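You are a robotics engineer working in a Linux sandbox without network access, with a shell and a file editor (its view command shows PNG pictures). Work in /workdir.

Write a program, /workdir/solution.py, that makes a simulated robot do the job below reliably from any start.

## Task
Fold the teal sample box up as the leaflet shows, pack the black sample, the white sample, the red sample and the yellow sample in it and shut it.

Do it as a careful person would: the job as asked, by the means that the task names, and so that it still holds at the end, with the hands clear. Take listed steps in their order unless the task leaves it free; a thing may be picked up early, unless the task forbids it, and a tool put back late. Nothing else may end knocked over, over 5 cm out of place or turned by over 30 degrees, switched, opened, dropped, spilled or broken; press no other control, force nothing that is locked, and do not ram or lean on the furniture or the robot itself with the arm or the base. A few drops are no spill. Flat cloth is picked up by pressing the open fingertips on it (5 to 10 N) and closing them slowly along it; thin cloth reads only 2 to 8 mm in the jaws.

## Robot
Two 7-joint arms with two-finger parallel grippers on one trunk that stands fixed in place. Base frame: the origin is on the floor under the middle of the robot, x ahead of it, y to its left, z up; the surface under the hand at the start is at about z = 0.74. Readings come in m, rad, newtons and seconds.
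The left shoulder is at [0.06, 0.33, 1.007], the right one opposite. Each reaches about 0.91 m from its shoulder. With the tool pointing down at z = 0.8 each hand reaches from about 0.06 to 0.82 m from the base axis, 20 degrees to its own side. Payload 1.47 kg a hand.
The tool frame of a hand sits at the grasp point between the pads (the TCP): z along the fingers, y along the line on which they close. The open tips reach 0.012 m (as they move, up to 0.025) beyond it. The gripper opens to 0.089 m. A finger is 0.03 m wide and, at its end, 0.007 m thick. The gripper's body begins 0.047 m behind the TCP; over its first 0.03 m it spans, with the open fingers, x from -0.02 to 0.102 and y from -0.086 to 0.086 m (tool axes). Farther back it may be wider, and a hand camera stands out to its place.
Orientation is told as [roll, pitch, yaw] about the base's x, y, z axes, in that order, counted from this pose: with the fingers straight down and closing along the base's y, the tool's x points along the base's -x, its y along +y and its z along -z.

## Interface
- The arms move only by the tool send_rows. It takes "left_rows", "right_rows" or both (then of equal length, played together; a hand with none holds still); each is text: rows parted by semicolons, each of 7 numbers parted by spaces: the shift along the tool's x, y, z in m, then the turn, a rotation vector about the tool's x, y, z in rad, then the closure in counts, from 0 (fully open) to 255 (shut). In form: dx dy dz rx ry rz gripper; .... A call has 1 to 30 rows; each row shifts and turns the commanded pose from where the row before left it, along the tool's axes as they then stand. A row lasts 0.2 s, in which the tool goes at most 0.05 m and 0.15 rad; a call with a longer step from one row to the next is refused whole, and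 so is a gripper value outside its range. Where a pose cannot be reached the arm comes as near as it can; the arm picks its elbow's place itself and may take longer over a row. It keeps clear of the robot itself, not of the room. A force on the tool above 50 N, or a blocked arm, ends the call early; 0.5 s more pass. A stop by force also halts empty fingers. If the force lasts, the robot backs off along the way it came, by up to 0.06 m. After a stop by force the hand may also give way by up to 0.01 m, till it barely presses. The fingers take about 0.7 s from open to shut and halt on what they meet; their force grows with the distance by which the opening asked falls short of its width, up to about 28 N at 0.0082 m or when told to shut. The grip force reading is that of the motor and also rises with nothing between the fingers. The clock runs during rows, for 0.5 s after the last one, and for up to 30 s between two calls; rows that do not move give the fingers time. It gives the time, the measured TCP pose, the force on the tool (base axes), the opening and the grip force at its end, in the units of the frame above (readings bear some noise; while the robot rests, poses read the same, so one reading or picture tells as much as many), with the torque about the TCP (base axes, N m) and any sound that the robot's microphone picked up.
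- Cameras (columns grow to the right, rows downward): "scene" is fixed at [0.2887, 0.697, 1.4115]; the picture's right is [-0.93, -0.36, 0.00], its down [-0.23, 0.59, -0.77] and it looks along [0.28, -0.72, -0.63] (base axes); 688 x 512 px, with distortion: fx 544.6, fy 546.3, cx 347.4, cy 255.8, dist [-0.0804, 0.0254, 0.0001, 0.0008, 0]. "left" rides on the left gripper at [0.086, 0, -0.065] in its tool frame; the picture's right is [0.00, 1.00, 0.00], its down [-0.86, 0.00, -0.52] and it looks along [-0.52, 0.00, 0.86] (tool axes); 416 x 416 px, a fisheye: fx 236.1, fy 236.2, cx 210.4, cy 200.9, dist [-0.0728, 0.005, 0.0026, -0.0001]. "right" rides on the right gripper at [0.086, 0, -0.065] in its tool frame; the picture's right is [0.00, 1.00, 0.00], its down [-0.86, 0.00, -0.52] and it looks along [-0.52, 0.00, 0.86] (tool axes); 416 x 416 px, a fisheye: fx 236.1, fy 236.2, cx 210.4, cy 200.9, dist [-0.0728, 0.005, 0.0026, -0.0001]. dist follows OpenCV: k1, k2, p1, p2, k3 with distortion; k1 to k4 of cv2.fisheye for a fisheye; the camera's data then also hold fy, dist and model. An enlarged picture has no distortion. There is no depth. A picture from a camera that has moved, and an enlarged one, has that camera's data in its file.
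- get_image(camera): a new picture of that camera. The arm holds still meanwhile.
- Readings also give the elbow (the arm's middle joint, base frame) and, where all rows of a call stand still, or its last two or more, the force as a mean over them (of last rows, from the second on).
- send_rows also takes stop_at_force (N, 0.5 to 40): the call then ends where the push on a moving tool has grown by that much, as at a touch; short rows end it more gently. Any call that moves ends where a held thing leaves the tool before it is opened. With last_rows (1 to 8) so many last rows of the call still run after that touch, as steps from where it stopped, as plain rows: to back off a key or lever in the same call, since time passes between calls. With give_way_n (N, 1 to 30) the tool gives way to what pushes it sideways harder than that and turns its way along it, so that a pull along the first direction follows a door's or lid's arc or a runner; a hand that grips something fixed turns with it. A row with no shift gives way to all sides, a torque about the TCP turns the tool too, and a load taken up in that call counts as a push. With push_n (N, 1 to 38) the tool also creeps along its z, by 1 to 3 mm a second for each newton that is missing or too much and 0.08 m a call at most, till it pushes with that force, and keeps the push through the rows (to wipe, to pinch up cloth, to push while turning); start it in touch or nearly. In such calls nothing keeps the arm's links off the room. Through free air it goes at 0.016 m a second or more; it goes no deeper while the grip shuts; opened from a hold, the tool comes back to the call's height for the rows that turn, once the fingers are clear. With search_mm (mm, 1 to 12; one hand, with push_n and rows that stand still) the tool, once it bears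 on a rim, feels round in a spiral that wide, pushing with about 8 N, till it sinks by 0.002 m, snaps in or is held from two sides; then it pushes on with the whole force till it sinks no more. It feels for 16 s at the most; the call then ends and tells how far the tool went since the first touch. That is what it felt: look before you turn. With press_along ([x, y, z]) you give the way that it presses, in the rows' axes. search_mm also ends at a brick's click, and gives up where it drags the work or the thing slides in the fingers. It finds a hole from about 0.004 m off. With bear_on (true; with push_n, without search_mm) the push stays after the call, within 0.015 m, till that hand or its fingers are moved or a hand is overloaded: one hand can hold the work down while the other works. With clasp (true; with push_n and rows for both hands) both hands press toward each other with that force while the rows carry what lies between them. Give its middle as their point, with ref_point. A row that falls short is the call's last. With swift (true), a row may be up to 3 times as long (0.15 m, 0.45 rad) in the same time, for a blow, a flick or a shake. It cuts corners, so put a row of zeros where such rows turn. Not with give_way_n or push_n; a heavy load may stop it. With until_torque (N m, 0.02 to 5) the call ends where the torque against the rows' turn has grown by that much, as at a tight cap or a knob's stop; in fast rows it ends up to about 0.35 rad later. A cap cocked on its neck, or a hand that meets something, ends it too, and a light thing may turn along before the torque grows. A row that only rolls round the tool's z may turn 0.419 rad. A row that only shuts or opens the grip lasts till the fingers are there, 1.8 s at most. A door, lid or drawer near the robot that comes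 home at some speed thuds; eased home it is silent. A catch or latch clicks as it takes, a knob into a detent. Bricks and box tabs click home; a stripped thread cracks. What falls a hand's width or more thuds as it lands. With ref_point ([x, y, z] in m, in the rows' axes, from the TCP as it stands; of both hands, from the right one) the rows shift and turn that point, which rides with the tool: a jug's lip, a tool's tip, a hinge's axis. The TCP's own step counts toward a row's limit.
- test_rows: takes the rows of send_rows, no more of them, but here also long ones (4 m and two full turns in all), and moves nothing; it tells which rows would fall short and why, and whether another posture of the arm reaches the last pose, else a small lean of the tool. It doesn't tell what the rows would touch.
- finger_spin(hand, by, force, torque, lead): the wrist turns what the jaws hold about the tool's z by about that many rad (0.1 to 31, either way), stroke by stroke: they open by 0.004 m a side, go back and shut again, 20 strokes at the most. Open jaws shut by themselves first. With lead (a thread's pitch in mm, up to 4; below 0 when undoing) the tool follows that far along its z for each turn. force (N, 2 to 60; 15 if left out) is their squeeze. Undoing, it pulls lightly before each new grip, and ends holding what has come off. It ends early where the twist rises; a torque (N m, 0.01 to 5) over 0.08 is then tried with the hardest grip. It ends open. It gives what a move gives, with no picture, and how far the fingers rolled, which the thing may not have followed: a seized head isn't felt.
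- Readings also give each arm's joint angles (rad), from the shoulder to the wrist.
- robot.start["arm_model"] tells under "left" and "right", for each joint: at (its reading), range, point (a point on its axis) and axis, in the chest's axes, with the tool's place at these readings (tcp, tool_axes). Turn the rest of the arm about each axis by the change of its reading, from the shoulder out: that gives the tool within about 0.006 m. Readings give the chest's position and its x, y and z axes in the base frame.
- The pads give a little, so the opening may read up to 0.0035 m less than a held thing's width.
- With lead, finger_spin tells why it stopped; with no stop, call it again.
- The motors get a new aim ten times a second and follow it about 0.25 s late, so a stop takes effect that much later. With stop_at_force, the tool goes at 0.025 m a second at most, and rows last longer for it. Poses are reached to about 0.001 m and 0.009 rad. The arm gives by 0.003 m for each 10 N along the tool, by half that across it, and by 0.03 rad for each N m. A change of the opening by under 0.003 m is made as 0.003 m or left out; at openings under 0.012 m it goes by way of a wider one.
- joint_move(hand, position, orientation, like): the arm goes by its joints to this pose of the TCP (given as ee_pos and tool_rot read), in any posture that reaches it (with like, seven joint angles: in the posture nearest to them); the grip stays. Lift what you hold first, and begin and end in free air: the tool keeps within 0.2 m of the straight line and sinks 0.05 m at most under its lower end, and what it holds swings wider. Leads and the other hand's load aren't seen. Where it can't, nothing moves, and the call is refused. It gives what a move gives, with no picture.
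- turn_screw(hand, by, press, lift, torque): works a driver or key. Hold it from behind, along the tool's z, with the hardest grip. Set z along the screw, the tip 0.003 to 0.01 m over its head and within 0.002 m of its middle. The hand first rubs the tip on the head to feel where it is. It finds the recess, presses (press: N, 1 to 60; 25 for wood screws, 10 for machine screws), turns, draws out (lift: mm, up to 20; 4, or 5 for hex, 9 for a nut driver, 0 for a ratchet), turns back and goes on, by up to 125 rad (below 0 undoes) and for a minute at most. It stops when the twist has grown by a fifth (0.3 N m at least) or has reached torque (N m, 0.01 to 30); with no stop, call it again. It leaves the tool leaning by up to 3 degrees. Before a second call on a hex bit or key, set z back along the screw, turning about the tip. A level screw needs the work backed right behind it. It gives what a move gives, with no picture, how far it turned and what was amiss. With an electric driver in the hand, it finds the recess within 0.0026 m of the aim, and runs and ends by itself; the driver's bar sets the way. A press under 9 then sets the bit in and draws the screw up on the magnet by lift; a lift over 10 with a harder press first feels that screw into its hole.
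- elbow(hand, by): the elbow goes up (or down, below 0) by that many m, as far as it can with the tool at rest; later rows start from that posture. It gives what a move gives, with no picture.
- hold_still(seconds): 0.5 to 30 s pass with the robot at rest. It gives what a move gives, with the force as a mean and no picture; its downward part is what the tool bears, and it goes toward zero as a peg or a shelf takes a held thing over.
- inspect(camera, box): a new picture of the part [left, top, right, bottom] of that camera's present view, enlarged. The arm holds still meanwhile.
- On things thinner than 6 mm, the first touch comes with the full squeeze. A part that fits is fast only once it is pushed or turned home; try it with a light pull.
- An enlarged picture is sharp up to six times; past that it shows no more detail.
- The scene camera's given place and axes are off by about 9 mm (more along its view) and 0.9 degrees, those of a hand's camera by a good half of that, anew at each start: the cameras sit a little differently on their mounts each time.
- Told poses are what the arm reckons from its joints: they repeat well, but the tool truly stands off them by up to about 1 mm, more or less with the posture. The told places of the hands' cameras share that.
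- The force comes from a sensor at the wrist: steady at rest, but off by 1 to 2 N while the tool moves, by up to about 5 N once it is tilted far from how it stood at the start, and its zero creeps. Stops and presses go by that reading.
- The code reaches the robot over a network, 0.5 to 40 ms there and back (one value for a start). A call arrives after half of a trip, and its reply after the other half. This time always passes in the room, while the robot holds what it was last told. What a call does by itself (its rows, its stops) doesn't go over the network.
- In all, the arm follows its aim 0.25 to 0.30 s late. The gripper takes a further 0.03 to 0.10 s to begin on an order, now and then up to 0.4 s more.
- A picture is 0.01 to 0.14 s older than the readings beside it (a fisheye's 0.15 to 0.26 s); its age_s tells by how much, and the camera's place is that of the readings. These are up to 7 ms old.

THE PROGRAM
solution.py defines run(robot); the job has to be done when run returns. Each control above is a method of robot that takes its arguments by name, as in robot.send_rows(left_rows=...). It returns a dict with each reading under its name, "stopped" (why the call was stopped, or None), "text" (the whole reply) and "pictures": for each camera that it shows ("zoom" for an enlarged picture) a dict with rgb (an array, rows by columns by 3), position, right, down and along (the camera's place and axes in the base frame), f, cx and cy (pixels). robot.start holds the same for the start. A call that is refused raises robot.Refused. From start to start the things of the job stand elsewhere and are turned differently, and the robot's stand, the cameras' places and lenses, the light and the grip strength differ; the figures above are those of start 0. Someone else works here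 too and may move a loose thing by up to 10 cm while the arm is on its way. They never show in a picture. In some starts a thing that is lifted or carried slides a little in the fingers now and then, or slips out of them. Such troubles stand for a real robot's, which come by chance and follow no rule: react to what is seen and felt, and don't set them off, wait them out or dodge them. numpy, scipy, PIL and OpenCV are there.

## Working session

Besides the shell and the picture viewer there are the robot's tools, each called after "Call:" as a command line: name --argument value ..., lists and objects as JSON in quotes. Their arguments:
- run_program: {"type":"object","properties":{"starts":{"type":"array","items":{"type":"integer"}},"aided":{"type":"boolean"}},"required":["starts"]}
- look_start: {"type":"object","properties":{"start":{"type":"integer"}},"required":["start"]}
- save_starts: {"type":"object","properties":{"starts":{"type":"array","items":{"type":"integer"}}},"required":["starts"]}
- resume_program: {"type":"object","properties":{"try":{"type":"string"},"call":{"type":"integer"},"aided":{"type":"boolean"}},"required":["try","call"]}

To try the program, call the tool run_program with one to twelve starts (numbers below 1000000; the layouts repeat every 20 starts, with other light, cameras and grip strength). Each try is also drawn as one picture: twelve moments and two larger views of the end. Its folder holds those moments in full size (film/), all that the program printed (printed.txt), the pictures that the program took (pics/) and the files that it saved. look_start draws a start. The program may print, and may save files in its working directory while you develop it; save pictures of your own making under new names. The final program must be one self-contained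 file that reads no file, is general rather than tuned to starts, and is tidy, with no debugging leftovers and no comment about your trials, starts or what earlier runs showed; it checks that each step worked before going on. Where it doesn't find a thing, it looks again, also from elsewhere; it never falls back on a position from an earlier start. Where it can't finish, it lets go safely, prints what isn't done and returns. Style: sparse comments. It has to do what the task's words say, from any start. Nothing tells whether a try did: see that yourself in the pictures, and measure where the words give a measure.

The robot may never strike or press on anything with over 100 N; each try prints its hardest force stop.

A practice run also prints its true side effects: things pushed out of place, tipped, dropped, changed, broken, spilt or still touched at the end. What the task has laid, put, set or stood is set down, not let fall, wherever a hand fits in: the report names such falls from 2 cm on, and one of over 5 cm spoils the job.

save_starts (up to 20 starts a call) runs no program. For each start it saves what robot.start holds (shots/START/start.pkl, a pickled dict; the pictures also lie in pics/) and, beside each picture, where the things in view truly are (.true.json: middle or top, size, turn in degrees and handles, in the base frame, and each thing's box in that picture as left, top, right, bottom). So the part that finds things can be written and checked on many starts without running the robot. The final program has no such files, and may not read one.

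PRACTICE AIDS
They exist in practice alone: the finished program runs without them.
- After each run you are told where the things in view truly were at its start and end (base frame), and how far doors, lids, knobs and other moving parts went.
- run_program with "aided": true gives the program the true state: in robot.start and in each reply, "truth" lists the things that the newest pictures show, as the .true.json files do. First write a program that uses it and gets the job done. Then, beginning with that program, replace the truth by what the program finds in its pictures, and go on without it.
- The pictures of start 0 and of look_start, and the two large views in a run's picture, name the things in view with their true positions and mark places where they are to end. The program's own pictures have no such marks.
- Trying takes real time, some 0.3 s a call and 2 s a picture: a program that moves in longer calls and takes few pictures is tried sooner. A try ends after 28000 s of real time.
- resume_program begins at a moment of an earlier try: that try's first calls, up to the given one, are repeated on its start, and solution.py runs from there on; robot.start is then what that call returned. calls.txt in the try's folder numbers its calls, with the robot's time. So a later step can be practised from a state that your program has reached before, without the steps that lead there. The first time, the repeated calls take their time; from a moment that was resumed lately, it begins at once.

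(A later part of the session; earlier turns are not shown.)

```bash
cd /workdir; ls; wc -l lib1.py prim.py e*.py
```

```text
cam.py
e1.py
e10.py
e11.py
e12.py
e13.py
e14.py
e15.py
e16.py
e2.py
e3.py
e4.py
e5.py
e6.py
e7.py
e8.py
e9.py
geo.py
lib0.py
lib1.py
mont.py
pics
prim.py
runs
shots
solution.py
start0
v
  127 lib1.py
  100 prim.py
   17 e1.py
   19 e10.py
   29 e11.py
   25 e12.py
   15 e13.py
   15 e14.py
   24 e15.py
   19 e16.py
   22 e2.py
   37 e3.py
   27 e4.py
   27 e5.py
   20 e6.py
   51 e7.py
   39 e8.py
   17 e9.py
  630 total
```

```bash
cd /workdir; cat lib1.py; cat prim.py
```

```text
import numpy as np, cv2, json
from scipy.spatial.transform import Rotation as Rot

R0 = np.diag([-1.0, 1.0, -1.0])
def rx(d): return Rot.from_euler('x', d, degrees=True).as_matrix()
def ry(d): return Rot.from_euler('y', d, degrees=True).as_matrix()
def rz(d): return Rot.from_euler('z', d, degrees=True).as_matrix()
def V(*a): return np.array(a, float)
def sin(d): return np.sin(np.radians(d))
def cos(d): return np.cos(np.radians(d))
UP = V(0, 0, 1)
def reach(w): return np.sqrt(55.0 ** 2 - (w / 2 - 9.0) ** 2) - 30.04
def count(w): return 255 if w <= 0 else int(np.clip(round((88.9 - w) / 0.351), 0, 255))

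def split(h, R):
    z = -R[:, 2]; ax = np.cross(UP, z); n = np.linalg.norm(ax)
    t = ax / n * np.arctan2(n, z[2]) if n > 1e-9 else np.zeros(3)
    M = Rot.from_rotvec(-t).as_matrix() @ R @ R0
    y = np.degrees(np.arctan2(M[1, 0], M[0, 0]))
    y = (y + 40) % 360 - 40 if h == 'left' else -((-y + 40) % 360 - 40)
    return np.r_[t, np.radians(y)]
def join(o): return Rot.from_rotvec(o[:3]).as_matrix() @ rz(np.degrees(o[3])) @ R0

class Rig:
    """Poses are (TCP in mm, rotation, opening in mm)."""
    def __init__(s, robot):
        s.robot = robot; s.last = dict(robot.start); s.n = 0; s.cmd = {}
        for h in ('left', 'right'): s.cmd[h] = (*s.pose(h), s.width(h) if s.width(h) > 1 else 0)
    def pose(s, h):
        return np.array(s.last[h + '_ee_pos']) * 1000, Rot.from_euler('xyz', s.last[h + '_tool_rot']).as_matrix() @ R0
    def width(s, h): return s.last[h + '_grip_width'] * 1000
    def force(s, h): return np.array(s.last[h + '_ft_force'], float)
    def call(s, name, **k):
        r = getattr(s.robot, name)(**k); s.n += 1; s.last.update(r)
        for l in r['text'].split('\n'):
            if name not in ('inspect', 'get_image') and not l.startswith(('left_', 'right_', 'chest', 'time', 'left joints allow', 'right joints allow', 'stopped in')) and l.strip(): print('  NOTE[%d]' % s.n, l[:200])
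        return r
    def rows(s, h, path):
        p, R, _ = s.cmd[h]; out = []
        for q, Q, w in path:
            out.append(' '.join('%.5f' % v for v in (*(R.T @ (q - p) / 1000), *Rot.from_matrix(R.T @ Q).as_rotvec())) + ' %d' % count(w))
            p, R = q, Q
        return '; '.join(out)
    def play(s, paths, **k):
        i = 0
        while i < len(next(iter(paths.values()))):
            r = s.call('send_rows', **{h + '_rows': s.rows(h, p[i:i + 30]) for h, p in paths.items()}, **k)
            for h, p in paths.items(): s.cmd[h] = p[i:i + 30][-1]
            if r['stopped']:
                'as much as was asked' in r['stopped'] or print('  STOP', r['stopped'][:150])
                for h in paths: s.cmd[h] = (*s.pose(h), s.cmd[h][2])
                if 'left the tool' not in r['stopped']: break
                i += max(int(r['stopped'].split()[3]) - 1, 1)
            else: i += 30
        return r
    def go(s, hands, step=40, turn=7.5, **k):
        hands = {h: (w if isinstance(w, list) else [w]) for h, w in hands.items()}
        paths = {h: [] for h in hands}; at = {h: s.cmd[h] for h in hands}
        for i in range(max(len(w) for w in hands.values())):
            to = {h: w[min(i, len(w) - 1)] for h, w in hands.items()}
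            o = {h: split(h, at[h][1]) for h in hands}; do = {h: split(h, to[h][1]) - o[h] for h in hands}
            n = int(np.ceil(max(max(np.linalg.norm(to[h][0] - at[h][0]) / step, np.degrees(np.linalg.norm(do[h][:3]) + abs(do[h][3])) / turn, 1e-6) for h in hands)))
            for h in hands:
                paths[h] += [(at[h][0] + f * (to[h][0] - at[h][0]), join(o[h] + f * do[h]), at[h][2] + f * (to[h][2] - at[h][2])) for f in np.arange(1, n + 1) / n]
            at = to
        return s.play(paths, **k)
    def shifted(s, h, d): return moved(s.cmd[h], d)
    def wait(s, t): return s.call('hold_still', seconds=t)
    def press(s, h, pose, newton):
        s.go({h: moved(pose, 10 * UP)}); zero = s.wait(0.5)[h + '_ft_force'][2]
        s.go({h: moved(pose, -12 * UP)}, step=1.5, stop_at_force=3)
        for _ in range(4):
            miss = newton - (s.force(h)[2] - zero)
            if abs(miss) < 1.5: break
            s.go({h: s.shifted(h, -UP * np.clip(miss / 3.3, -3, 3))}, step=1.5)

def moved(pose, d): return (pose[0] + d, pose[1], pose[2])
def turned(pose, about, R): return (about + R @ (pose[0] - about), R @ pose[1], pose[2])

class Frame:
    """Box frame: x away from the robot, y toward the lid; mirrored when the lid points to the right."""
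    def __init__(s, o, yaw, m):
        s.o = np.array(o, float); s.yaw = yaw; s.m = m; s.R = rz(yaw) @ np.diag([1.0, m, 1.0])
        s.lid, s.front = ('left', 'right')[::m]
    def p(s, *q): return s.o + s.R @ V(*q)
    def inv(s, p): return s.R.T @ (np.asarray(p) - s.o)
    def tip(s, q, Q, w=0, finger=None):
        """Pose with the middle between the tips, or the inner end edge of the finger toward `finger`, at q."""
        T = Q @ R0; q = V(*q) - T[:, 2] * reach(w)
        if finger is not None: q = q - np.sign(T[:, 1] @ finger) * T[:, 1] * w / 2
        return s.p(*q), s.R @ T @ np.diag([1.0, s.m, 1.0]), w

def lean(e, t): return Rot.from_rotvec(np.cross(UP, e) * np.radians(t)).as_matrix()
X, Y = V(1, 0, 0), V(0, 1, 0)

# ---- dev
def truth(r): return {t['name'].replace('teal sample box ', ''): t for t in r.get('truth') or []}
SHORT = {'left side': 'LS', 'right side': 'RS', 'left front ear': 'LFE', 'right front ear': 'RFE', 'left back ear': 'LBE', 'right back ear': 'RBE',
         'front wall': 'FW', 'wall top': 'WT', 'inner wall': 'IW', 'back wall': 'BW', 'lid': 'LID', 'left lid wing': 'LW', 'right lid wing': 'RW', 'lid flap': 'FL'}
INV = {v: k for k, v in SHORT.items()}
def angles(r):
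    T = truth(r); b = T.get('teal sample box')
    return ' '.join('%s=%.0f' % (v, T[k]['now']) for k, v in SHORT.items() if k in T) + (' box %s %s tilt %s' % (b['centre'], b['yaw'], b['tilt']) if b else '')
def A(r, *ks): return ','.join('%.0f' % truth(r)[INV[k]]['now'] if INV[k] in truth(r) else '?' for k in ks)
def true_frame(r, old=None):
    T = truth(r); ys = []
    for k, off in (('left side', 90), ('right side', 90), ('front wall', 0), ('back wall', 0), ('lid', 0), ('lid flap', 0), ('wall top', 0), ('inner wall', 0)):
        if k in T: ys.append(np.degrees(np.arctan2(T[k]['axis'][1], T[k]['axis'][0])) - off)
    b = T.get('teal sample box'); y0 = b['yaw'] if b else old.yaw + (180 if old.m < 0 else 0)
    yaw = y0 + np.mean([(y - y0 + 90) % 180 - 90 for y in ys])
    os_ = [V(*b['centre'][:2])] if b else []
    for k, v in (('left side', (-86.3, 0)), ('right side', (86.3, 0)), ('front wall', (0, -76.5)), ('back wall', (0, 76.5))):
        if k in T: os_.append(V(*T[k]['pivot'][:2]) - rz(yaw)[:2, :2] @ V(*v) / 1000)
    m = 1 if cos(yaw) > 0 else -1
    return Frame([*np.mean(os_, 0) * 1000, 740], (yaw + 90) % 180 - 90, m)
def FF(g, h, z=0): return '(%.1f %.1f %.1f)' % tuple(g.force(h) - z)
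def project(p, P):
    d = np.asarray(P, float) / 1000 - np.asarray(p['position'])
    x, y, z = d @ np.asarray(p['right']), d @ np.asarray(p['down']), d @ np.asarray(p['along'])
    ok = z > 1e-3; z = np.where(ok, z, 1e-3); a, b = x / z, y / z; k = p.get('dist')
    if k is not None and p.get('model') == 'fisheye':
        r = np.hypot(a, b) + 1e-12; t = np.arctan(r)
        s = t * (1 + k[0] * t ** 2 + k[1] * t ** 4 + k[2] * t ** 6 + k[3] * t ** 8) / r; a, b = a * s, b * s
    elif k is not None:
        r2 = a * a + b * b; ok = ok & (r2 < 1.5); s = 1 + k[0] * r2 + k[1] * r2 ** 2 + k[4] * r2 ** 3
        a, b = a * s + 2 * k[2] * a * b + k[3] * (r2 + 2 * a * a), b * s + k[2] * (r2 + 2 * b * b) + 2 * k[3] * a * b
    return np.where(ok, p['f'] * a + p['cx'], -1e4), np.where(ok, p.get('fy', p['f']) * b + p['cy'], -1e4)
def push_point(hinge, e, L, a, t, low, bite):
    """Where the pad's end edge stands while it holds a panel at angle a."""
    along, out = cos(a) * e + sin(a) * UP, sin(a) * e - cos(a) * UP
    if a < 90 - t:
        return hinge + (L - bite * min(1, (90 - t - a) / 30)) * along + 1.5 * out - low * (sin(t) * e + cos(t) * UP)
    return hinge + (L - low) * along + 1.5 * out

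def fold(g, B, h, hinge, e, L, top, Q, key, holder=None, edge=None, tilt=0, t=20, w=50, low=9, bite=4, hold=15):
    Q = lean(e, t) @ Q; log = []
    def at(a, b=bite): return B.tip(push_point(hinge, e, L, a, t, low, b), Q, w, e)
    pivot = B.p(edge, 0, 0) if tilt else None
    def tip_(pose, d): return turned(pose, pivot, B.R @ ry(-d) @ B.R.T) if tilt else pose
    g.go({h: moved(at(0, -12), 50 * UP)})
    if tilt:
        flat = g.cmd[holder]; r = g.go({holder: tip_(flat, tilt)}, turn=1); print('tilted', angles(r), FF(g, holder))
    g.go({h: tip_(at(0, -12), tilt)}, step=15); z = g.force(h)
    r = g.go({h: tip_(at(0), tilt)}, step=2); log.append('in:%s%s' % (A(r, key), FF(g, h, z)))
    a0 = 0
    if tilt:
        a0 = 24
        for f in (0.33, 0.66, 1):
            r = g.go({h: tip_(at(a0 * f), tilt * (1 - f)), holder: moved(tip_(flat, tilt * (1 - f)), -2 * f * UP)}, step=1, turn=0.4); log.append('%.0f:%s%s%s' % (a0 * f, A(r, key), FF(g, h, z), FF(g, holder)))
        print('flat again', angles(r), FF(g, holder))
    for a in [a for a in (10, 25, 45, 70, 100, 125, 150) if a0 + 5 < a < top] + [top]:
        r = g.go({h: [at(b) for b in np.linspace(a0, a, 5)[1:]]}, step=3); a0 = a; log.append('%d:%s%s' % (a, A(r, key), FF(g, h, z)))
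    if hold: g.wait(hold)
    r = g.go({h: [at(b) for b in np.arange(top - 10, 64, -10)] + [moved(at(65), B.R @ (8 * e + 30 * UP))]}, step=8)
    print(key, ' '.join(log), 'rest', angles(r))


def fold_ear(g, B, h, sx, sy, key, Q, z=20, last=13, top=166):
    hinge = V(86.3 * sx, 73.2 * sy, z); log = []
    def at(b, off=0):
        r = np.interp(b, (90, 165), (35, 45))
        c = hinge + r * V(-sx * sin(b), sy * cos(b), 0) + (1.5 + off) * V(sx * cos(b), sy * sin(b), 0)
        c = c + V(sx * np.interp(b, (0, 35, 80, 100), (12, 7, 7, 0)), 15 * sy, 0)
        w = np.clip(87.8 - sx * c[0] + np.interp(b, (120, 160), (14, 0)), last, 62) if b > 90 else 62
        return B.tip(c, Q, w, -sx * X)
    g.go({h: [moved(at(0, 36), 50 * UP), at(0, 36)]}, step=25); z0 = g.force(h); b0 = 0
    for b in (45, 90, 120, 145, top):
        r = g.go({h: [at(c) for c in np.linspace(b0, b, 5)[1:]]}, step=5); b0 = b; log.append('%d:%s%s' % (b, A(r, key, key[0] + 'S'), FF(g, h, z0)))
    r = g.wait(1.5); log.append('w%.1f %s' % (g.width(h), A(r, key)))
    r = g.go({h: [at(b) for b in (145, 120, 100, 92)] + [at(92, 12), moved(at(92, 12), 50 * UP)]}, step=8)
    print(key, ' '.join(log), 'rest', A(r, key, key[0] + 'S'))

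def roll_pose(B, a, phi, Q, x=0):
    D = lambda d: -cos(d) * Y + sin(d) * UP
    th = a + phi; t = np.interp(th, (195, 262), (40, 0)); across = cos(t) * Y + sin(t) * UP
    bend = V(x, -76.5, 1.5) + 48 * D(a) + 6.8 * D(a + min(phi, 90))
    c = bend + 35 * D(th) + 1.5 * D(th - 90) - across * np.interp(th, (125, 155), (7, 0))
    w = (c[1] + 78) / cos(t) + np.interp(th, (180, 215), (6, 0)) if th > 180 else 62
    return B.tip(c, lean(-Y, t) @ Q, min(w, 62), Y)

def push_pose(B, a, phi, Q, x=0, bite=3, t=20, low=12, w=40):
    D = lambda d: -cos(d) * Y + sin(d) * UP
    bend = V(x, -76.5, 1.5) + 48 * D(a) + 6.8 * D(a + phi / 2)
    return B.tip(push_point(bend, -Y, 46.7, a + phi, t, low, bite), lean(-Y, t) @ Q, w, -Y)

def settle(g, h, pose, n=2):
    for _ in range(n): g.go({h: g.shifted(h, np.clip(pose[0] - g.pose(h)[0], -5, 5))}, step=2)

def overfold(g, B, h, hinge, e, L, a0, top, Q, keys, t=20, hold=15):
    Q = lean(e, t) @ Q; log = []
    def at(a, b=2): return B.tip(push_point(hinge, e, L, a, t, np.interp(a, (100, 140), (10, 16)), b), Q, np.interp(a, (100, 130), (40, 0)), e)
    g.go({h: [moved(at(a0 - 15), 50 * UP), at(a0 - 15)]}); z = g.force(h)
    for a in (100, 130, 140, top):
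        r = g.go({h: [at(b) for b in np.linspace(a0, a, 5)[1:]]}, step=3); a0 = a; log.append('%d:%s%s' % (a, A(r, *keys), FF(g, h, z)))
    for i in range(2):
        settle(g, h, at(top), 1); log.append('s:%s%s%s' % (A(g.last, *keys), FF(g, h, z), np.round(g.pose(h)[0] - at(top)[0], 1)))
    g.wait(hold)
    r = g.go({h: [at(b) for b in np.arange(top - 10, 79, -10)] + [moved(at(80), B.R @ (4 * e + 40 * UP))]}, step=8)
    print(' '.join(log), 'rest', A(r, *keys))

def edge_pose(B, c, e, t, cam=-1):
    """Shut fingers leaning t toward e, the end corner of their narrow side at c; cam: camera toward cam * e."""
    Q = lean(e, t) @ rz(np.degrees(np.arctan2(-cam * e[1], -cam * e[0])))
    return B.tip(c + 15 * (cos(t) * e - sin(t) * UP), Q)

def fold2(g, B, h, hinge, e, L, top, keys, holder=None, edge=0, tilt=0, t=20, low=8, bite=4, hold=0, back=35, cam=-1):
    log = []
    def at(a, b=bite):
        lean_ = np.interp(a, (120, 160), (t, 12)) if top > 155 else t
        return edge_pose(B, push_point(hinge, e, L, a, lean_, np.interp(a, (20, 100), (low, 11)), b), e, lean_, cam)
    def tip_(pose, d): return turned(pose, B.p(edge, 0, 0), B.R @ ry(-d) @ B.R.T)
    g.go({h: moved(at(0, -12), 60 * UP)})
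    if tilt:
        flat = g.cmd[holder]; r = g.go({holder: tip_(flat, tilt)}, turn=1); print('tilted', angles(r), FF(g, holder))
    g.go({h: tip_(at(0, -12), tilt)}, step=15); z = g.force(h)
    r = g.go({h: tip_(at(0), tilt)}, step=2); log.append('in:%s%s' % (A(r, *keys), FF(g, h, z)))
    a0 = 0
    if tilt:
        a0 = 24
        for f in (0.5, 1):
            r = g.go({h: tip_(at(a0 * f), tilt * (1 - f)), holder: moved(tip_(flat, tilt * (1 - f)), -2 * f * UP)}, step=1, turn=0.4); log.append('%.0f:%s%s' % (a0 * f, A(r, *keys), FF(g, h, z)))
        print('flat again', angles(r), FF(g, holder))
    for a in [a for a in (20, 45, 70, 100, 130, 155) if a0 + 5 < a < top] + [top]:
        r = g.go({h: [at(b) for b in np.linspace(a0, a, 5)[1:]]}, step=3); a0 = a; log.append('%d:%s%s' % (a, A(r, *keys), FF(g, h, z)))
    if hold: g.wait(hold)
    r = g.go({h: [at(b) for b in np.arange(top - 10, back, -10)] + [at(back, -6), moved(at(back, -6), B.R @ (8 * e + 50 * UP))]}, step=8)
    print(keys, ' '.join(log), 'rest', A(r, *keys), g.n)
```

```bash
cd /workdir; for f in e7 e8 e12 e13 e14 e15 e16; do echo "#### $f"; cat $f.py; done; cat cam.py mont.py
```

```text
#### e7
def push_point(hinge, e, L, a, t, low, bite):
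    """Where the pad's end edge stands while it holds a panel at angle a."""
    along, out = cos(a) * e + sin(a) * UP, sin(a) * e - cos(a) * UP
    if a < 90 - t:
        return hinge + (L - bite * min(1, (90 - t - a) / 30)) * along + 1.5 * out - low * (sin(t) * e + cos(t) * UP)
    return hinge + (L - low) * along + 1.5 * out

def fold(g, B, h, hinge, e, L, top, Q, key, holder=None, edge=None, tilt=0, t=20, w=50, low=9, bite=4, hold=15):
    Q = lean(e, t) @ Q; log = []
    def at(a, b=bite): return B.tip(push_point(hinge, e, L, a, t, low, b), Q, w, e)
    pivot = B.p(edge, 0, 0) if tilt else None
    def tip_(pose, d): return turned(pose, pivot, B.R @ ry(-d) @ B.R.T) if tilt else pose
    g.go({h: moved(at(0, -12), 50 * UP)})
    if tilt:
        flat = g.cmd[holder]; r = g.go({holder: tip_(flat, tilt)}, turn=1); print('tilted', angles(r), FF(g, holder))
    g.go({h: tip_(at(0, -12), tilt)}, step=15); z = g.force(h)
    r = g.go({h: tip_(at(0), tilt)}, step=2); log.append('in:%s%s' % (A(r, key), FF(g, h, z)))
    a0 = 0
    if tilt:
        a0 = 24
        for f in (0.33, 0.66, 1):
            r = g.go({h: tip_(at(a0 * f), tilt * (1 - f)), holder: tip_(flat, tilt * (1 - f))}, step=1, turn=0.4); log.append('%.0f:%s%s' % (a0 * f, A(r, key), FF(g, h, z)))
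        print('flat again', angles(r), FF(g, holder))
    for a in [a for a in (10, 25, 45, 70, 100, 125, 150) if a0 + 5 < a < top] + [top]:
        r = g.go({h: [at(b) for b in np.linspace(a0, a, 5)[1:]]}, step=3); a0 = a; log.append('%d:%s%s' % (a, A(r, key), FF(g, h, z)))
    if hold: g.wait(hold)
    r = g.go({h: [at(b) for b in np.arange(top - 10, 64, -10)] + [moved(at(65), B.R @ (8 * e + 30 * UP))]}, step=8)
    print(key, ' '.join(log), 'rest', angles(r))

def run(robot):
    g = Rig(robot); B = true_frame(robot.start); L_, F_ = B.lid, B.front
    g.go({F_: (V(340, -250, 900), rz(90) @ R0, 0), L_: moved(B.tip((-20, 50, 3), lean(Y, 25) @ rz(270), 88), 100 * UP)})
    g.go({F_: (V(365, -250, 750), rz(90) @ R0, 0)})
    g.go({F_: (V(420, -250, 750), rz(90) @ R0, 0)}, step=1.5, stop_at_force=2)
    edge = g.pose(F_)[0][0] + 7; print('edge', edge, FF(g, F_))
    g.go({F_: [g.shifted(F_, V(-15, 0, 0)), g.shifted(F_, V(-15, 0, 150))]})
    goal = Frame((edge + 45, -60, 740), 0, 1)
    g.press(L_, B.tip((-32, 35, 8), lean(Y, 25) @ rz(270), 88), 10)
    for i in range(3):
        B = true_frame(g.last); print(np.round(B.o, 1), round(B.yaw, 1), FF(g, L_))
        if np.linalg.norm(B.o - goal.o) < 3 and abs(B.yaw) < 1: break
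        g.go({L_: moved(turned(g.cmd[L_], B.o, rz(-B.yaw)), goal.o - B.o)}, step=8, turn=2)
    g.go({L_: g.shifted(L_, 20 * UP)}, step=5); B = true_frame(g.last)
    g.press(L_, B.tip((-32, 35, 8), lean(Y, 25) @ rz(270), 88), 14)
    B = true_frame(g.last); print(g.n, np.round(B.o, 1), round(B.yaw, 1), FF(g, L_), B.inv(g.pose(L_)[0]))
    fold(g, B, F_, V(86.3, -45, 1.5), X, 48.4, 134, rz(90), 'RS', L_, edge - B.o[0], 5)
    print(g.n)
    g.go({F_: g.shifted(F_, V(0, -60, 60)), L_: g.shifted(L_, 20 * UP)}, step=10); B = true_frame(g.last)
    g.press(L_, B.tip((0, 35, 8), lean(Y, 25) @ rz(270), 0), 12); B = true_frame(g.last)
    fold(g, B, F_, V(-86.3, -45, 1.5), -X, 48.4, 134, rz(90), 'LS')
    print(g.n)
#### e8
def push_point(hinge, e, L, a, t, low, bite):
    """Where the pad's end edge stands while it holds a panel at angle a."""
    along, out = cos(a) * e + sin(a) * UP, sin(a) * e - cos(a) * UP
    if a < 90 - t:
        return hinge + (L - bite * min(1, (90 - t - a) / 30)) * along + 1.5 * out - low * (sin(t) * e + cos(t) * UP)
    return hinge + (L - low) * along + 1.5 * out

def fold(g, B, h, hinge, e, L, top, Q, key, holder=None, edge=None, tilt=0, t=20, w=50, low=9, bite=4, hold=15):
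    Q = lean(e, t) @ Q; log = []
    def at(a, b=bite): return B.tip(push_point(hinge, e, L, a, t, low, b), Q, w, e)
    pivot = B.p(edge, 0, 0) if tilt else None
    def tip_(pose, d): return turned(pose, pivot, B.R @ ry(-d) @ B.R.T) if tilt else pose
    g.go({h: moved(at(0, -12), 50 * UP)})
    if tilt:
        flat = g.cmd[holder]; r = g.go({holder: tip_(flat, tilt)}, turn=1); print('tilted', angles(r), FF(g, holder))
    g.go({h: tip_(at(0, -12), tilt)}, step=15); z = g.force(h)
    r = g.go({h: tip_(at(0), tilt)}, step=2); log.append('in:%s%s' % (A(r, key), FF(g, h, z)))
    a0 = 0
    if tilt:
        a0 = 24
        for f in (0.33, 0.66, 1):
            r = g.go({h: tip_(at(a0 * f), tilt * (1 - f)), holder: moved(tip_(flat, tilt * (1 - f)), -2 * f * UP)}, step=1, turn=0.4); log.append('%.0f:%s%s%s' % (a0 * f, A(r, key), FF(g, h, z), FF(g, holder)))
        print('flat again', angles(r), FF(g, holder))
    for a in [a for a in (10, 25, 45, 70, 100, 125, 150) if a0 + 5 < a < top] + [top]:
        r = g.go({h: [at(b) for b in np.linspace(a0, a, 5)[1:]]}, step=3); a0 = a; log.append('%d:%s%s' % (a, A(r, key), FF(g, h, z)))
    if hold: g.wait(hold)
    r = g.go({h: [at(b) for b in np.arange(top - 10, 64, -10)] + [moved(at(65), B.R @ (8 * e + 30 * UP))]}, step=8)
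    print(key, ' '.join(log), 'rest', angles(r))

def run(robot):
    g = Rig(robot); B = true_frame(robot.start); L_, F_ = B.lid, B.front; edge = 393.8
    g.press(L_, B.tip((-32, 20, 8), lean(Y, 25) @ rz(270), 88), 24)
    B = true_frame(g.last); print(g.n, np.round(B.o, 1), round(B.yaw, 1), FF(g, L_), B.inv(g.pose(L_)[0]))
    fold(g, B, F_, V(86.3, -45, 1.5), X, 48.4, 134, rz(90), 'RS', L_, edge - B.o[0], 5)
    print(g.n)
    g.go({F_: g.shifted(F_, V(0, -60, 60)), L_: g.shifted(L_, 20 * UP)}, step=10); B = true_frame(g.last)
    g.press(L_, B.tip((0, 25, 8), lean(Y, 25) @ rz(270), 0), 22); B = true_frame(g.last)
    fold(g, B, F_, V(-86.3, -45, 1.5), -X, 48.4, 134, rz(90), 'LS')
    print(g.n)
#### e12
def run(robot):
    g = Rig(robot); B = true_frame(robot.start); L_, F_ = B.lid, B.front
    overfold(g, B, F_, V(-86.3, -45, 1.5), -X, 48.4, 75, 152, rz(90), ('LS', 'LFE', 'LBE')); B = true_frame(g.last)
    g.go({F_: g.shifted(F_, V(0, -40, 30))})
    overfold(g, B, F_, V(86.3, -45, 1.5), X, 48.4, 75, 152, rz(90), ('RS', 'RFE', 'RBE')); print(g.n)
    g.go({F_: g.shifted(F_, V(0, -60, 30)), L_: g.shifted(L_, 20 * UP)}, step=10); B = true_frame(g.last)
    g.press(L_, B.tip((0, 40, 8), lean(Y, 30) @ rz(270), 0), 22); B = true_frame(g.last)
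    fold_ear(g, B, F_, -1, -1, 'LFE', rz(90), top=156); B = true_frame(g.last)
    fold_ear(g, B, F_, 1, -1, 'RFE', rz(90), top=156); B = true_frame(g.last)
    print(g.n, angles(g.last))
    g.go({F_: B.tip((-68, -200, 80), rz(180), 50)})
    Q = lean(-Y, 20) @ rz(180); log = []; hinge = V(-68, -76.5, 1.5)
    def at(a, b=4): return B.tip(push_point(hinge, -Y, 103, a, 20, 10, b), Q, 50, -Y)
    g.go({F_: [moved(at(0, -14), 50 * UP), at(0, -14)]}, step=15); z = g.force(F_); a0 = 0
    for a in (0, 15, 30, 45, 60):
        r = g.go({F_: [at(b) for b in np.linspace(a0, a, 5)[1:]]}, step=3); a0 = a; log.append('%d:%s%s' % (a, A(r, 'FW', 'WT', 'IW', 'LS', 'LFE'), FF(g, F_, z)))
    g.wait(3)
    r = g.go({F_: [at(b) for b in (50, 40, 30, 20)] + [at(20, -15), moved(at(20, -15), 50 * UP)]}, step=6)
    print(' '.join(log), 'rest', angles(r), g.n); B = true_frame(g.last)
    Q = rz(180); x = 0
    def rep(s, z): print(s, A(g.last, 'FW', 'WT', 'IW'), A(g.last, 'LS', 'RS', 'LFE', 'RFE'), FF(g, F_, z), 'w%.1f' % g.width(F_), np.round(true_frame(g.last, B).o[:2] - B.o[:2]))
    g.go({F_: [moved(push_pose(B, 26, 2, Q, x, bite=-15), 50 * UP), push_pose(B, 26, 2, Q, x, bite=-15)]}, step=20); z = g.force(F_); s0 = (26, 2)
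    for s in ((26, 2), (70, 12), (90, 15), (90, 50), (88, 70), (86, 85), (88, 100), (90, 120), (90, 135)):
        r = g.go({F_: [push_pose(B, *q, Q, x) for q in np.linspace(s0, s, 5)[1:]]}, step=4); s0 = s; rep(s, z)
    g.call('get_image', camera='right'); print(g.n)
#### e13
def run(robot):
    g = Rig(robot); B = true_frame(robot.start); L_, F_ = B.lid, B.front
    Q = rz(180); x = 0; z = 0
    def rep(s, z): print(s, A(g.last, 'FW', 'WT', 'IW'), A(g.last, 'LS', 'RS', 'LFE', 'RFE'), FF(g, F_, z), 'w%.1f/%.1f' % (g.width(F_), g.cmd[F_][2]), np.round(true_frame(g.last, B).o[:2] - B.o[:2]))
    g.go({F_: [push_pose(B, *q, Q, x) for q in ((90, 120), (85, 105), (80, 90), (70, 75), (60, 65), (50, 55), (42, 45))]}, step=6)
    g.go({F_: g.shifted(F_, V(0, -10, 50))}); rep('rest', z); print(g.n)
    s0 = (45, 52)
    g.go({F_: [moved(roll_pose(B, *s0, Q, x), V(0, -20, 40)), moved(roll_pose(B, *s0, Q, x), V(0, -20, 0))]}, step=20); z = g.force(F_)
    for s in ((55, 58), (75, 70), (90, 85), (90, 105), (90, 120), (90, 135), (90, 150), (90, 162), (90, 172), (90, 180)):
        r = g.go({F_: [roll_pose(B, *q, Q, x) for q in np.linspace(s0, s, 5)[1:]]}, step=4); s0 = s; rep(s, z)
        if s[1] in (70, 120, 162): g.call('get_image', camera='right')
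    p, R, w = g.cmd[F_]
    r = g.go({F_: [(p, R, 0)]}); print(angles(r), g.width(F_), g.last[F_ + '_grasp_force'], g.n)
    r = g.go({F_: [(p, R, 40)] * 3}); r = g.go({F_: g.shifted(F_, 80 * UP)}, step=10); print(angles(r), g.n)
    g.call('get_image', camera='right')
#### e14
def run(robot):
    g = Rig(robot); B = true_frame(robot.start); L_, F_ = B.lid, B.front
    Q = rz(180); x = 0; z = 0
    def rep(s, z): print(s, A(g.last, 'FW', 'WT', 'IW'), A(g.last, 'LS', 'RS', 'LFE', 'RFE'), FF(g, F_, z), 'w%.1f/%.1f' % (g.width(F_), g.cmd[F_][2]), g.last[F_ + '_grasp_force'], truth(g.last).get('teal sample box', {}).get('tilt'))
    rep('start', 0)
    for s, dz in (((90, 156), 1), ((90, 162), 3), ((90, 168), 5), ((90, 174), 7), ((90, 180), 8)):
        r = g.go({F_: moved(roll_pose(B, *s, Q, x), dz * UP)}, step=2); rep(s, z)
    p, R, w = g.cmd[F_]
    r = g.go({F_: [(p, R, 0)]}); rep('shut', z); g.call('get_image', camera='right')
    if A(r, 'IW') < '8' and len(A(r, 'IW')) == 2:
        for i in range(3): r = g.go({F_: g.shifted(F_, 2 * UP)}, step=1); rep('up', z)
    for i in range(3): r = g.go({F_: g.shifted(F_, -2 * UP)}, step=1); rep('down', z)
    p, R, w = g.cmd[F_]
    r = g.go({F_: [(p, R, 40)] * 3}); rep('open', z); r = g.go({F_: g.shifted(F_, 80 * UP)}, step=10); print(angles(r), g.n)
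    g.call('get_image', camera='right')
#### e15
def D_(d): return -cos(d) * Y + sin(d) * UP
def roll2(B, th, t, r, Q, x=0, gap=0):
    across = cos(t) * Y + sin(t) * UP
    c = V(x, -76.5, 49.5) + 6.8 * D_(185) + r * D_(th) + 1.5 * D_(th - 90)
    w = (c[1] + 78) / cos(t) if t > 0 else (c - V(x, -78, 50)) @ across
    return B.tip(c, lean(-Y, t) @ Q, w + gap, Y)
def run(robot):
    g = Rig(robot); B = true_frame(robot.start); L_, F_ = B.lid, B.front
    Q = rz(180); x = 0; z = 0
    def rep(s, z=0): print(s, A(g.last, 'FW', 'WT', 'IW'), A(g.last, 'LS', 'RS', 'LFE', 'RFE'), FF(g, F_, z), 'w%.1f/%.1f' % (g.width(F_), g.cmd[F_][2]), g.last[F_ + '_grasp_force'], truth(g.last).get('teal sample box', {}).get('tilt'), np.round(true_frame(g.last, B).o[:2] - B.o[:2]))
    rep('start', 0)
    for s in ((225, 15, 37), (235, 2, 40), (245, -8, 42)):
        r = g.go({F_: roll2(B, *s, Q)}, step=2, turn=3); rep(s, z)
    for s in ((252, -7, 42), (258, -4, 42), (264, -1, 41), (270, 2, 41)):
        r = g.go({F_: roll2(B, *s, Q)}, step=1.5, turn=1); rep(s, z)
    p, R, w = g.cmd[F_]
    r = g.go({F_: [(p, R, 0)]}); rep('shut', z); g.call('get_image', camera='right')
    for i in range(3):
        if g.width(F_) < 11.5: break
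        for t in (-6, 4):
            p, R, w = roll2(B, 270, t, 41, Q); g.go({F_: (p, R, 0)}, turn=2); rep(t)
    p, R, w = g.cmd[F_]
    r = g.go({F_: [(p, R, 30)] * 3}); rep('open', z); r = g.go({F_: g.shifted(F_, 80 * UP)}, step=10); print(angles(r), g.n)
    g.call('get_image', camera='right')
#### e16
def run(robot):
    g = Rig(robot); B = true_frame(robot.start); L_, F_ = B.lid, B.front; edge = 393.8
    g.go({F_: B.tip((0, -71, 80), rz(180))})
    g.press(F_, B.tip((0, -71, 52), rz(180)), 20); print('seat', angles(g.last), B.inv(g.pose(F_)[0]))
    g.go({F_: g.shifted(F_, 40 * UP)}, step=10); print('seat', angles(g.last))
    g.go({L_: [g.shifted(L_, 60 * UP), B.tip((0, 170, 100), rz(270))]}); B = true_frame(g.last)
    g.press(F_, B.tip((0, -30, 8), lean(-Y, 20) @ rz(90)), 20); B = true_frame(g.last)
    fold_ear(g, B, L_, -1, 1, 'LBE', rz(270), top=158); B = true_frame(g.last)
    fold_ear(g, B, L_, 1, 1, 'RBE', rz(270), top=158); B = true_frame(g.last)
    print(g.n, angles(g.last))
    g.go({L_: [g.shifted(L_, 30 * UP), B.tip((100, 260, 120), rz(270))]})
    g.go({F_: [g.shifted(F_, 90 * UP), B.tip((-32, 160, 98), lean(-Y, 25) @ rz(90), 88)]}); B = true_frame(g.last)
    g.press(F_, B.tip((-32, 160, 8), lean(-Y, 25) @ rz(90), 88), 22); B = true_frame(g.last); print(g.n, angles(g.last))
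    fold2(g, B, L_, V(82, 228, 1.5), X, 41, 100, ('RW',), F_, edge - B.o[0], 5.5)
    g.go({L_: g.shifted(L_, V(0, 30, 30)), F_: g.shifted(F_, 20 * UP)}, step=10); B = true_frame(g.last)
    g.press(F_, B.tip((0, 160, 8), lean(-Y, 25) @ rz(90)), 22); B = true_frame(g.last)
    fold2(g, B, L_, V(-82, 228, 1.5), -X, 41, 100, ('LW',)); B = true_frame(g.last)
    fold2(g, B, L_, V(-59, 267.7, 1.5), Y, 41, 172, ('FL', 'LW'), hold=10, back=85, cam=1)
    print(angles(g.last)); g.call('get_image', camera='left')
import numpy as np, cv2, json
def project(p,P):
    d=np.asarray(P,float)-np.asarray(p['position'])
    x,y,z=d@np.asarray(p['right']),d@np.asarray(p['down']),d@np.asarray(p['along'])
    ok=z>1e-3; z=np.where(ok,z,1e-3)
    a,b=x/z,y/z; k=p.get('dist')
    if k is not None and p.get('model')=='fisheye':
        r=np.hypot(a,b)+1e-12; t=np.arctan(r)
        s=t*(1+k[0]*t**2+k[1]*t**4+k[2]*t**6+k[3]*t**8)/r; a,b=a*s,b*s
    elif k is not None:
        r2=a*a+b*b; ok=ok&(r2<1.5); s=1+k[0]*r2+k[1]*r2**2+k[4]*r2**3
        a,b=a*s+2*k[2]*a*b+k[3]*(r2+2*a*a),b*s+k[2]*(r2+2*b*b)+2*k[3]*a*b
    u=p['f']*a+p['cx']; v=p.get('fy',p['f'])*b+p['cy']
    return np.where(ok,u,-1e4),np.where(ok,v,-1e4)
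def load(path):
    p=json.load(open(path[:-4]+'.json')); p['rgb']=cv2.imread(path)[:,:,::-1].copy(); return p
def ortho(p,x0,x1,y0,y1,res,z=0.743):
    # rows: x from far to near; columns: y from left to right
    X,Y=np.meshgrid(np.arange(x1,x0,-res),np.arange(y1,y0,-res),indexing='ij')
    u,v=project(p,np.stack([X,Y,np.full_like(X,z)],-1))
    return cv2.remap(p['rgb'],u.astype('f4'),v.astype('f4'),cv2.INTER_LINEAR)
import sys,glob
from PIL import Image, ImageDraw
# usage: mont.py out cols scale files...
out,cols,sc=sys.argv[1],int(sys.argv[2]),float(sys.argv[3]); fs=sys.argv[4:]
ims=[Image.open(f).convert('RGB') for f in fs]; ims=[i.resize((int(i.width*sc),int(i.height*sc)),Image.LANCZOS) for i in ims]
w=max(i.width for i in ims); h=max(i.height for i in ims)
W=Image.new('RGB',(w*min(cols,len(ims)),h*((len(ims)+cols-1)//cols)))
for k,(i,f) in enumerate(zip(ims,fs)):
    ImageDraw.Draw(i).text((3,3),f.split('/')[-1],fill=(255,0,0)); W.paste(i,(w*(k%cols),h*(k//cols)))
W.save(out)
```

```bash
cd /workdir; ls runs runs/027_start7 runs/027_start7/film; cat runs/027_start7/printed.txt | cut -c1-420; ls shots/7 shots/7/pics
```

```text
runs:
002_start13
003_start7
004_start7
005_start7
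006_start7
007_start7
008_start7
009_start7
010_start7
011_start7
012_start7
013_start7
014_start7
015_start7
016_start7
017_start7
018_start7
019_start7
020_start7
021_start7
022_start7
023_start7
024_start7
025_start7
026_start7
027_start7

runs/027_start7:
calls.txt
film
film.png
pics
printed.txt
solution.py

runs/027_start7/film:
00_309s.png
01_327s.png
02_345s.png
03_363s.png
04_384s.png
05_404s.png
06_404s.png
07_426s.png
08_451s.png
09_477s.png
10_504s.png
11_504s.png
  NOTE[4] heard: click, click
seat LS=90 RS=90 LFE=90 RFE=90 LBE=-25 RBE=-30 FW=90 WT=90 IW=90 BW=0 LID=-0 box [0.44, -0.062, 0.741] -2.0 tilt 0 [  0.1669249  -68.92599028  74.7       ]
seat LS=90 RS=90 LFE=90 RFE=90 LBE=-25 RBE=-30 FW=89 WT=90 IW=90 BW=0 LID=-0 box [0.44, -0.062, 0.741] -2.0 tilt 0
LBE 45:44,90(-0.2 1.1 -0.4) 90:90,90(-0.2 0.9 0.0) 120:120,90(0.2 0.7 -0.1) 145:146,90(0.5 0.2 0.2) 158:158,90(0.5 0.1 0.0) w20.8 158 rest 88,90
RBE 45:44,90(0.7 0.9 -0.9) 90:89,90(0.6 0.9 -0.5) 120:119,90(-0.2 0.7 -0.2) 145:144,90(0.2 0.6 -0.3) 158:157,90(-0.2 0.5 -0.2) w20.4 157 rest 87,90
33 LS=90 RS=90 LFE=90 RFE=90 LBE=88 RBE=87 FW=89 WT=90 IW=90 BW=0 RW=0 box [0.442, -0.061, 0.741] -2.0 tilt 0
42 LS=90 RS=90 LFE=90 LBE=88 RBE=87 IW=90 BW=-0 LID=0 LW=0 RW=0 FL=0 box [0.441, -0.061, 0.742] -2.0 tilt 0
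tilted LS=90 RS=90 LBE=88 RBE=87 BW=-0 LID=0 LW=0 RW=0 FL=0 box [0.441, -0.061, 0.745] -2.0 tilt 5 (-4.1 -0.8 15.4)
flat again LS=90 RS=90 LBE=88 RBE=87 BW=-0 LID=0 LW=0 RW=10 FL=0 box [0.443, -0.06, 0.743] -1.0 tilt 2 (-1.3 -1.3 17.7)
('RW',) in:0(5.7 1.3 0.1) 12:5(5.0 1.4 -0.1) 24:10(6.4 3.0 0.5) 45:20(8.7 3.5 -1.6) 70:57(4.8 2.0 0.5) 100:84(4.2 1.3 1.4) rest 40 53
  STOP stopped in row 5 (right hand): the held thing left the tool; the commanded pose is now the measured one
('LW',) in:-0(-2.5 0.4 0.3) 20:13(-3.3 0.9 -2.6) 45:30(-4.4 2.9 -2.4) 70:57(-3.8 1.1 -1.0) 100:86(-4.7 -0.2 2.1) rest 41 70
  NOTE[72] stops so far: 1, the hardest at 58 N
  STOP stopped in row 4 (left hand): the force on the tool passed its limit at 58 N (the readings are from after the stop); the commanded pose is now the mea
  NOTE[73] stops so far: 2, the hardest at 58 N
  STOP stopped in row 8 (left hand): the force on the tool passed its limit at 57 N (the readings are from after the stop); the commanded pose is now the mea
  NOTE[74] stops so far: 3, the hardest at 58 N
  STOP stopped in row 7 (left hand): the force on the tool passed its limit at 55 N (the readings are from after the stop); the commanded pose is now the mea
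  NOTE[75] stops so far: 3, the hardest at 58 N
  NOTE[76] stops so far: 3, the hardest at 58 N
  NOTE[77] stops so far: 3, the hardest at 58 N
  NOTE[78] stops so far: 3, the hardest at 58 N
  NOTE[79] stops so far: 3, the hardest at 58 N
  NOTE[80] stops so far: 3, the hardest at 58 N
  NOTE[81] stops so far: 3, the hardest at 58 N
  NOTE[82] stops so far: 3, the hardest at 58 N
('FL', 'LW') in:0,41(0.3 -1.5 0.1) 20:0,41(-0.6 -1.4 3.7) 45:0,41(0.3 -0.1 -1.8) 70:0,41(0.5 0.0 -1.6) 100:0,41(0.5 0.1 -1.9) 130:0,41(0.5 -0.1 -1.7) 155:0,41(0.6 0.0 -1.4) 172:0,41(-2.4 1.3 7.5) rest 0,41 82
LS=90 RS=90 LBE=88 RBE=87 IW=90 BW=-0 LID=0 LW=41 RW=40 FL=0 box [0.446, -0.058, 0.742] -2.0 tilt 0
shots/7:
pics
start.pkl

shots/7/pics:
000_left.json
000_left.png
000_left.true.json
000_right.json
000_right.png
000_right.true.json
000_scene.json
000_scene.png
000_scene.true.json
```

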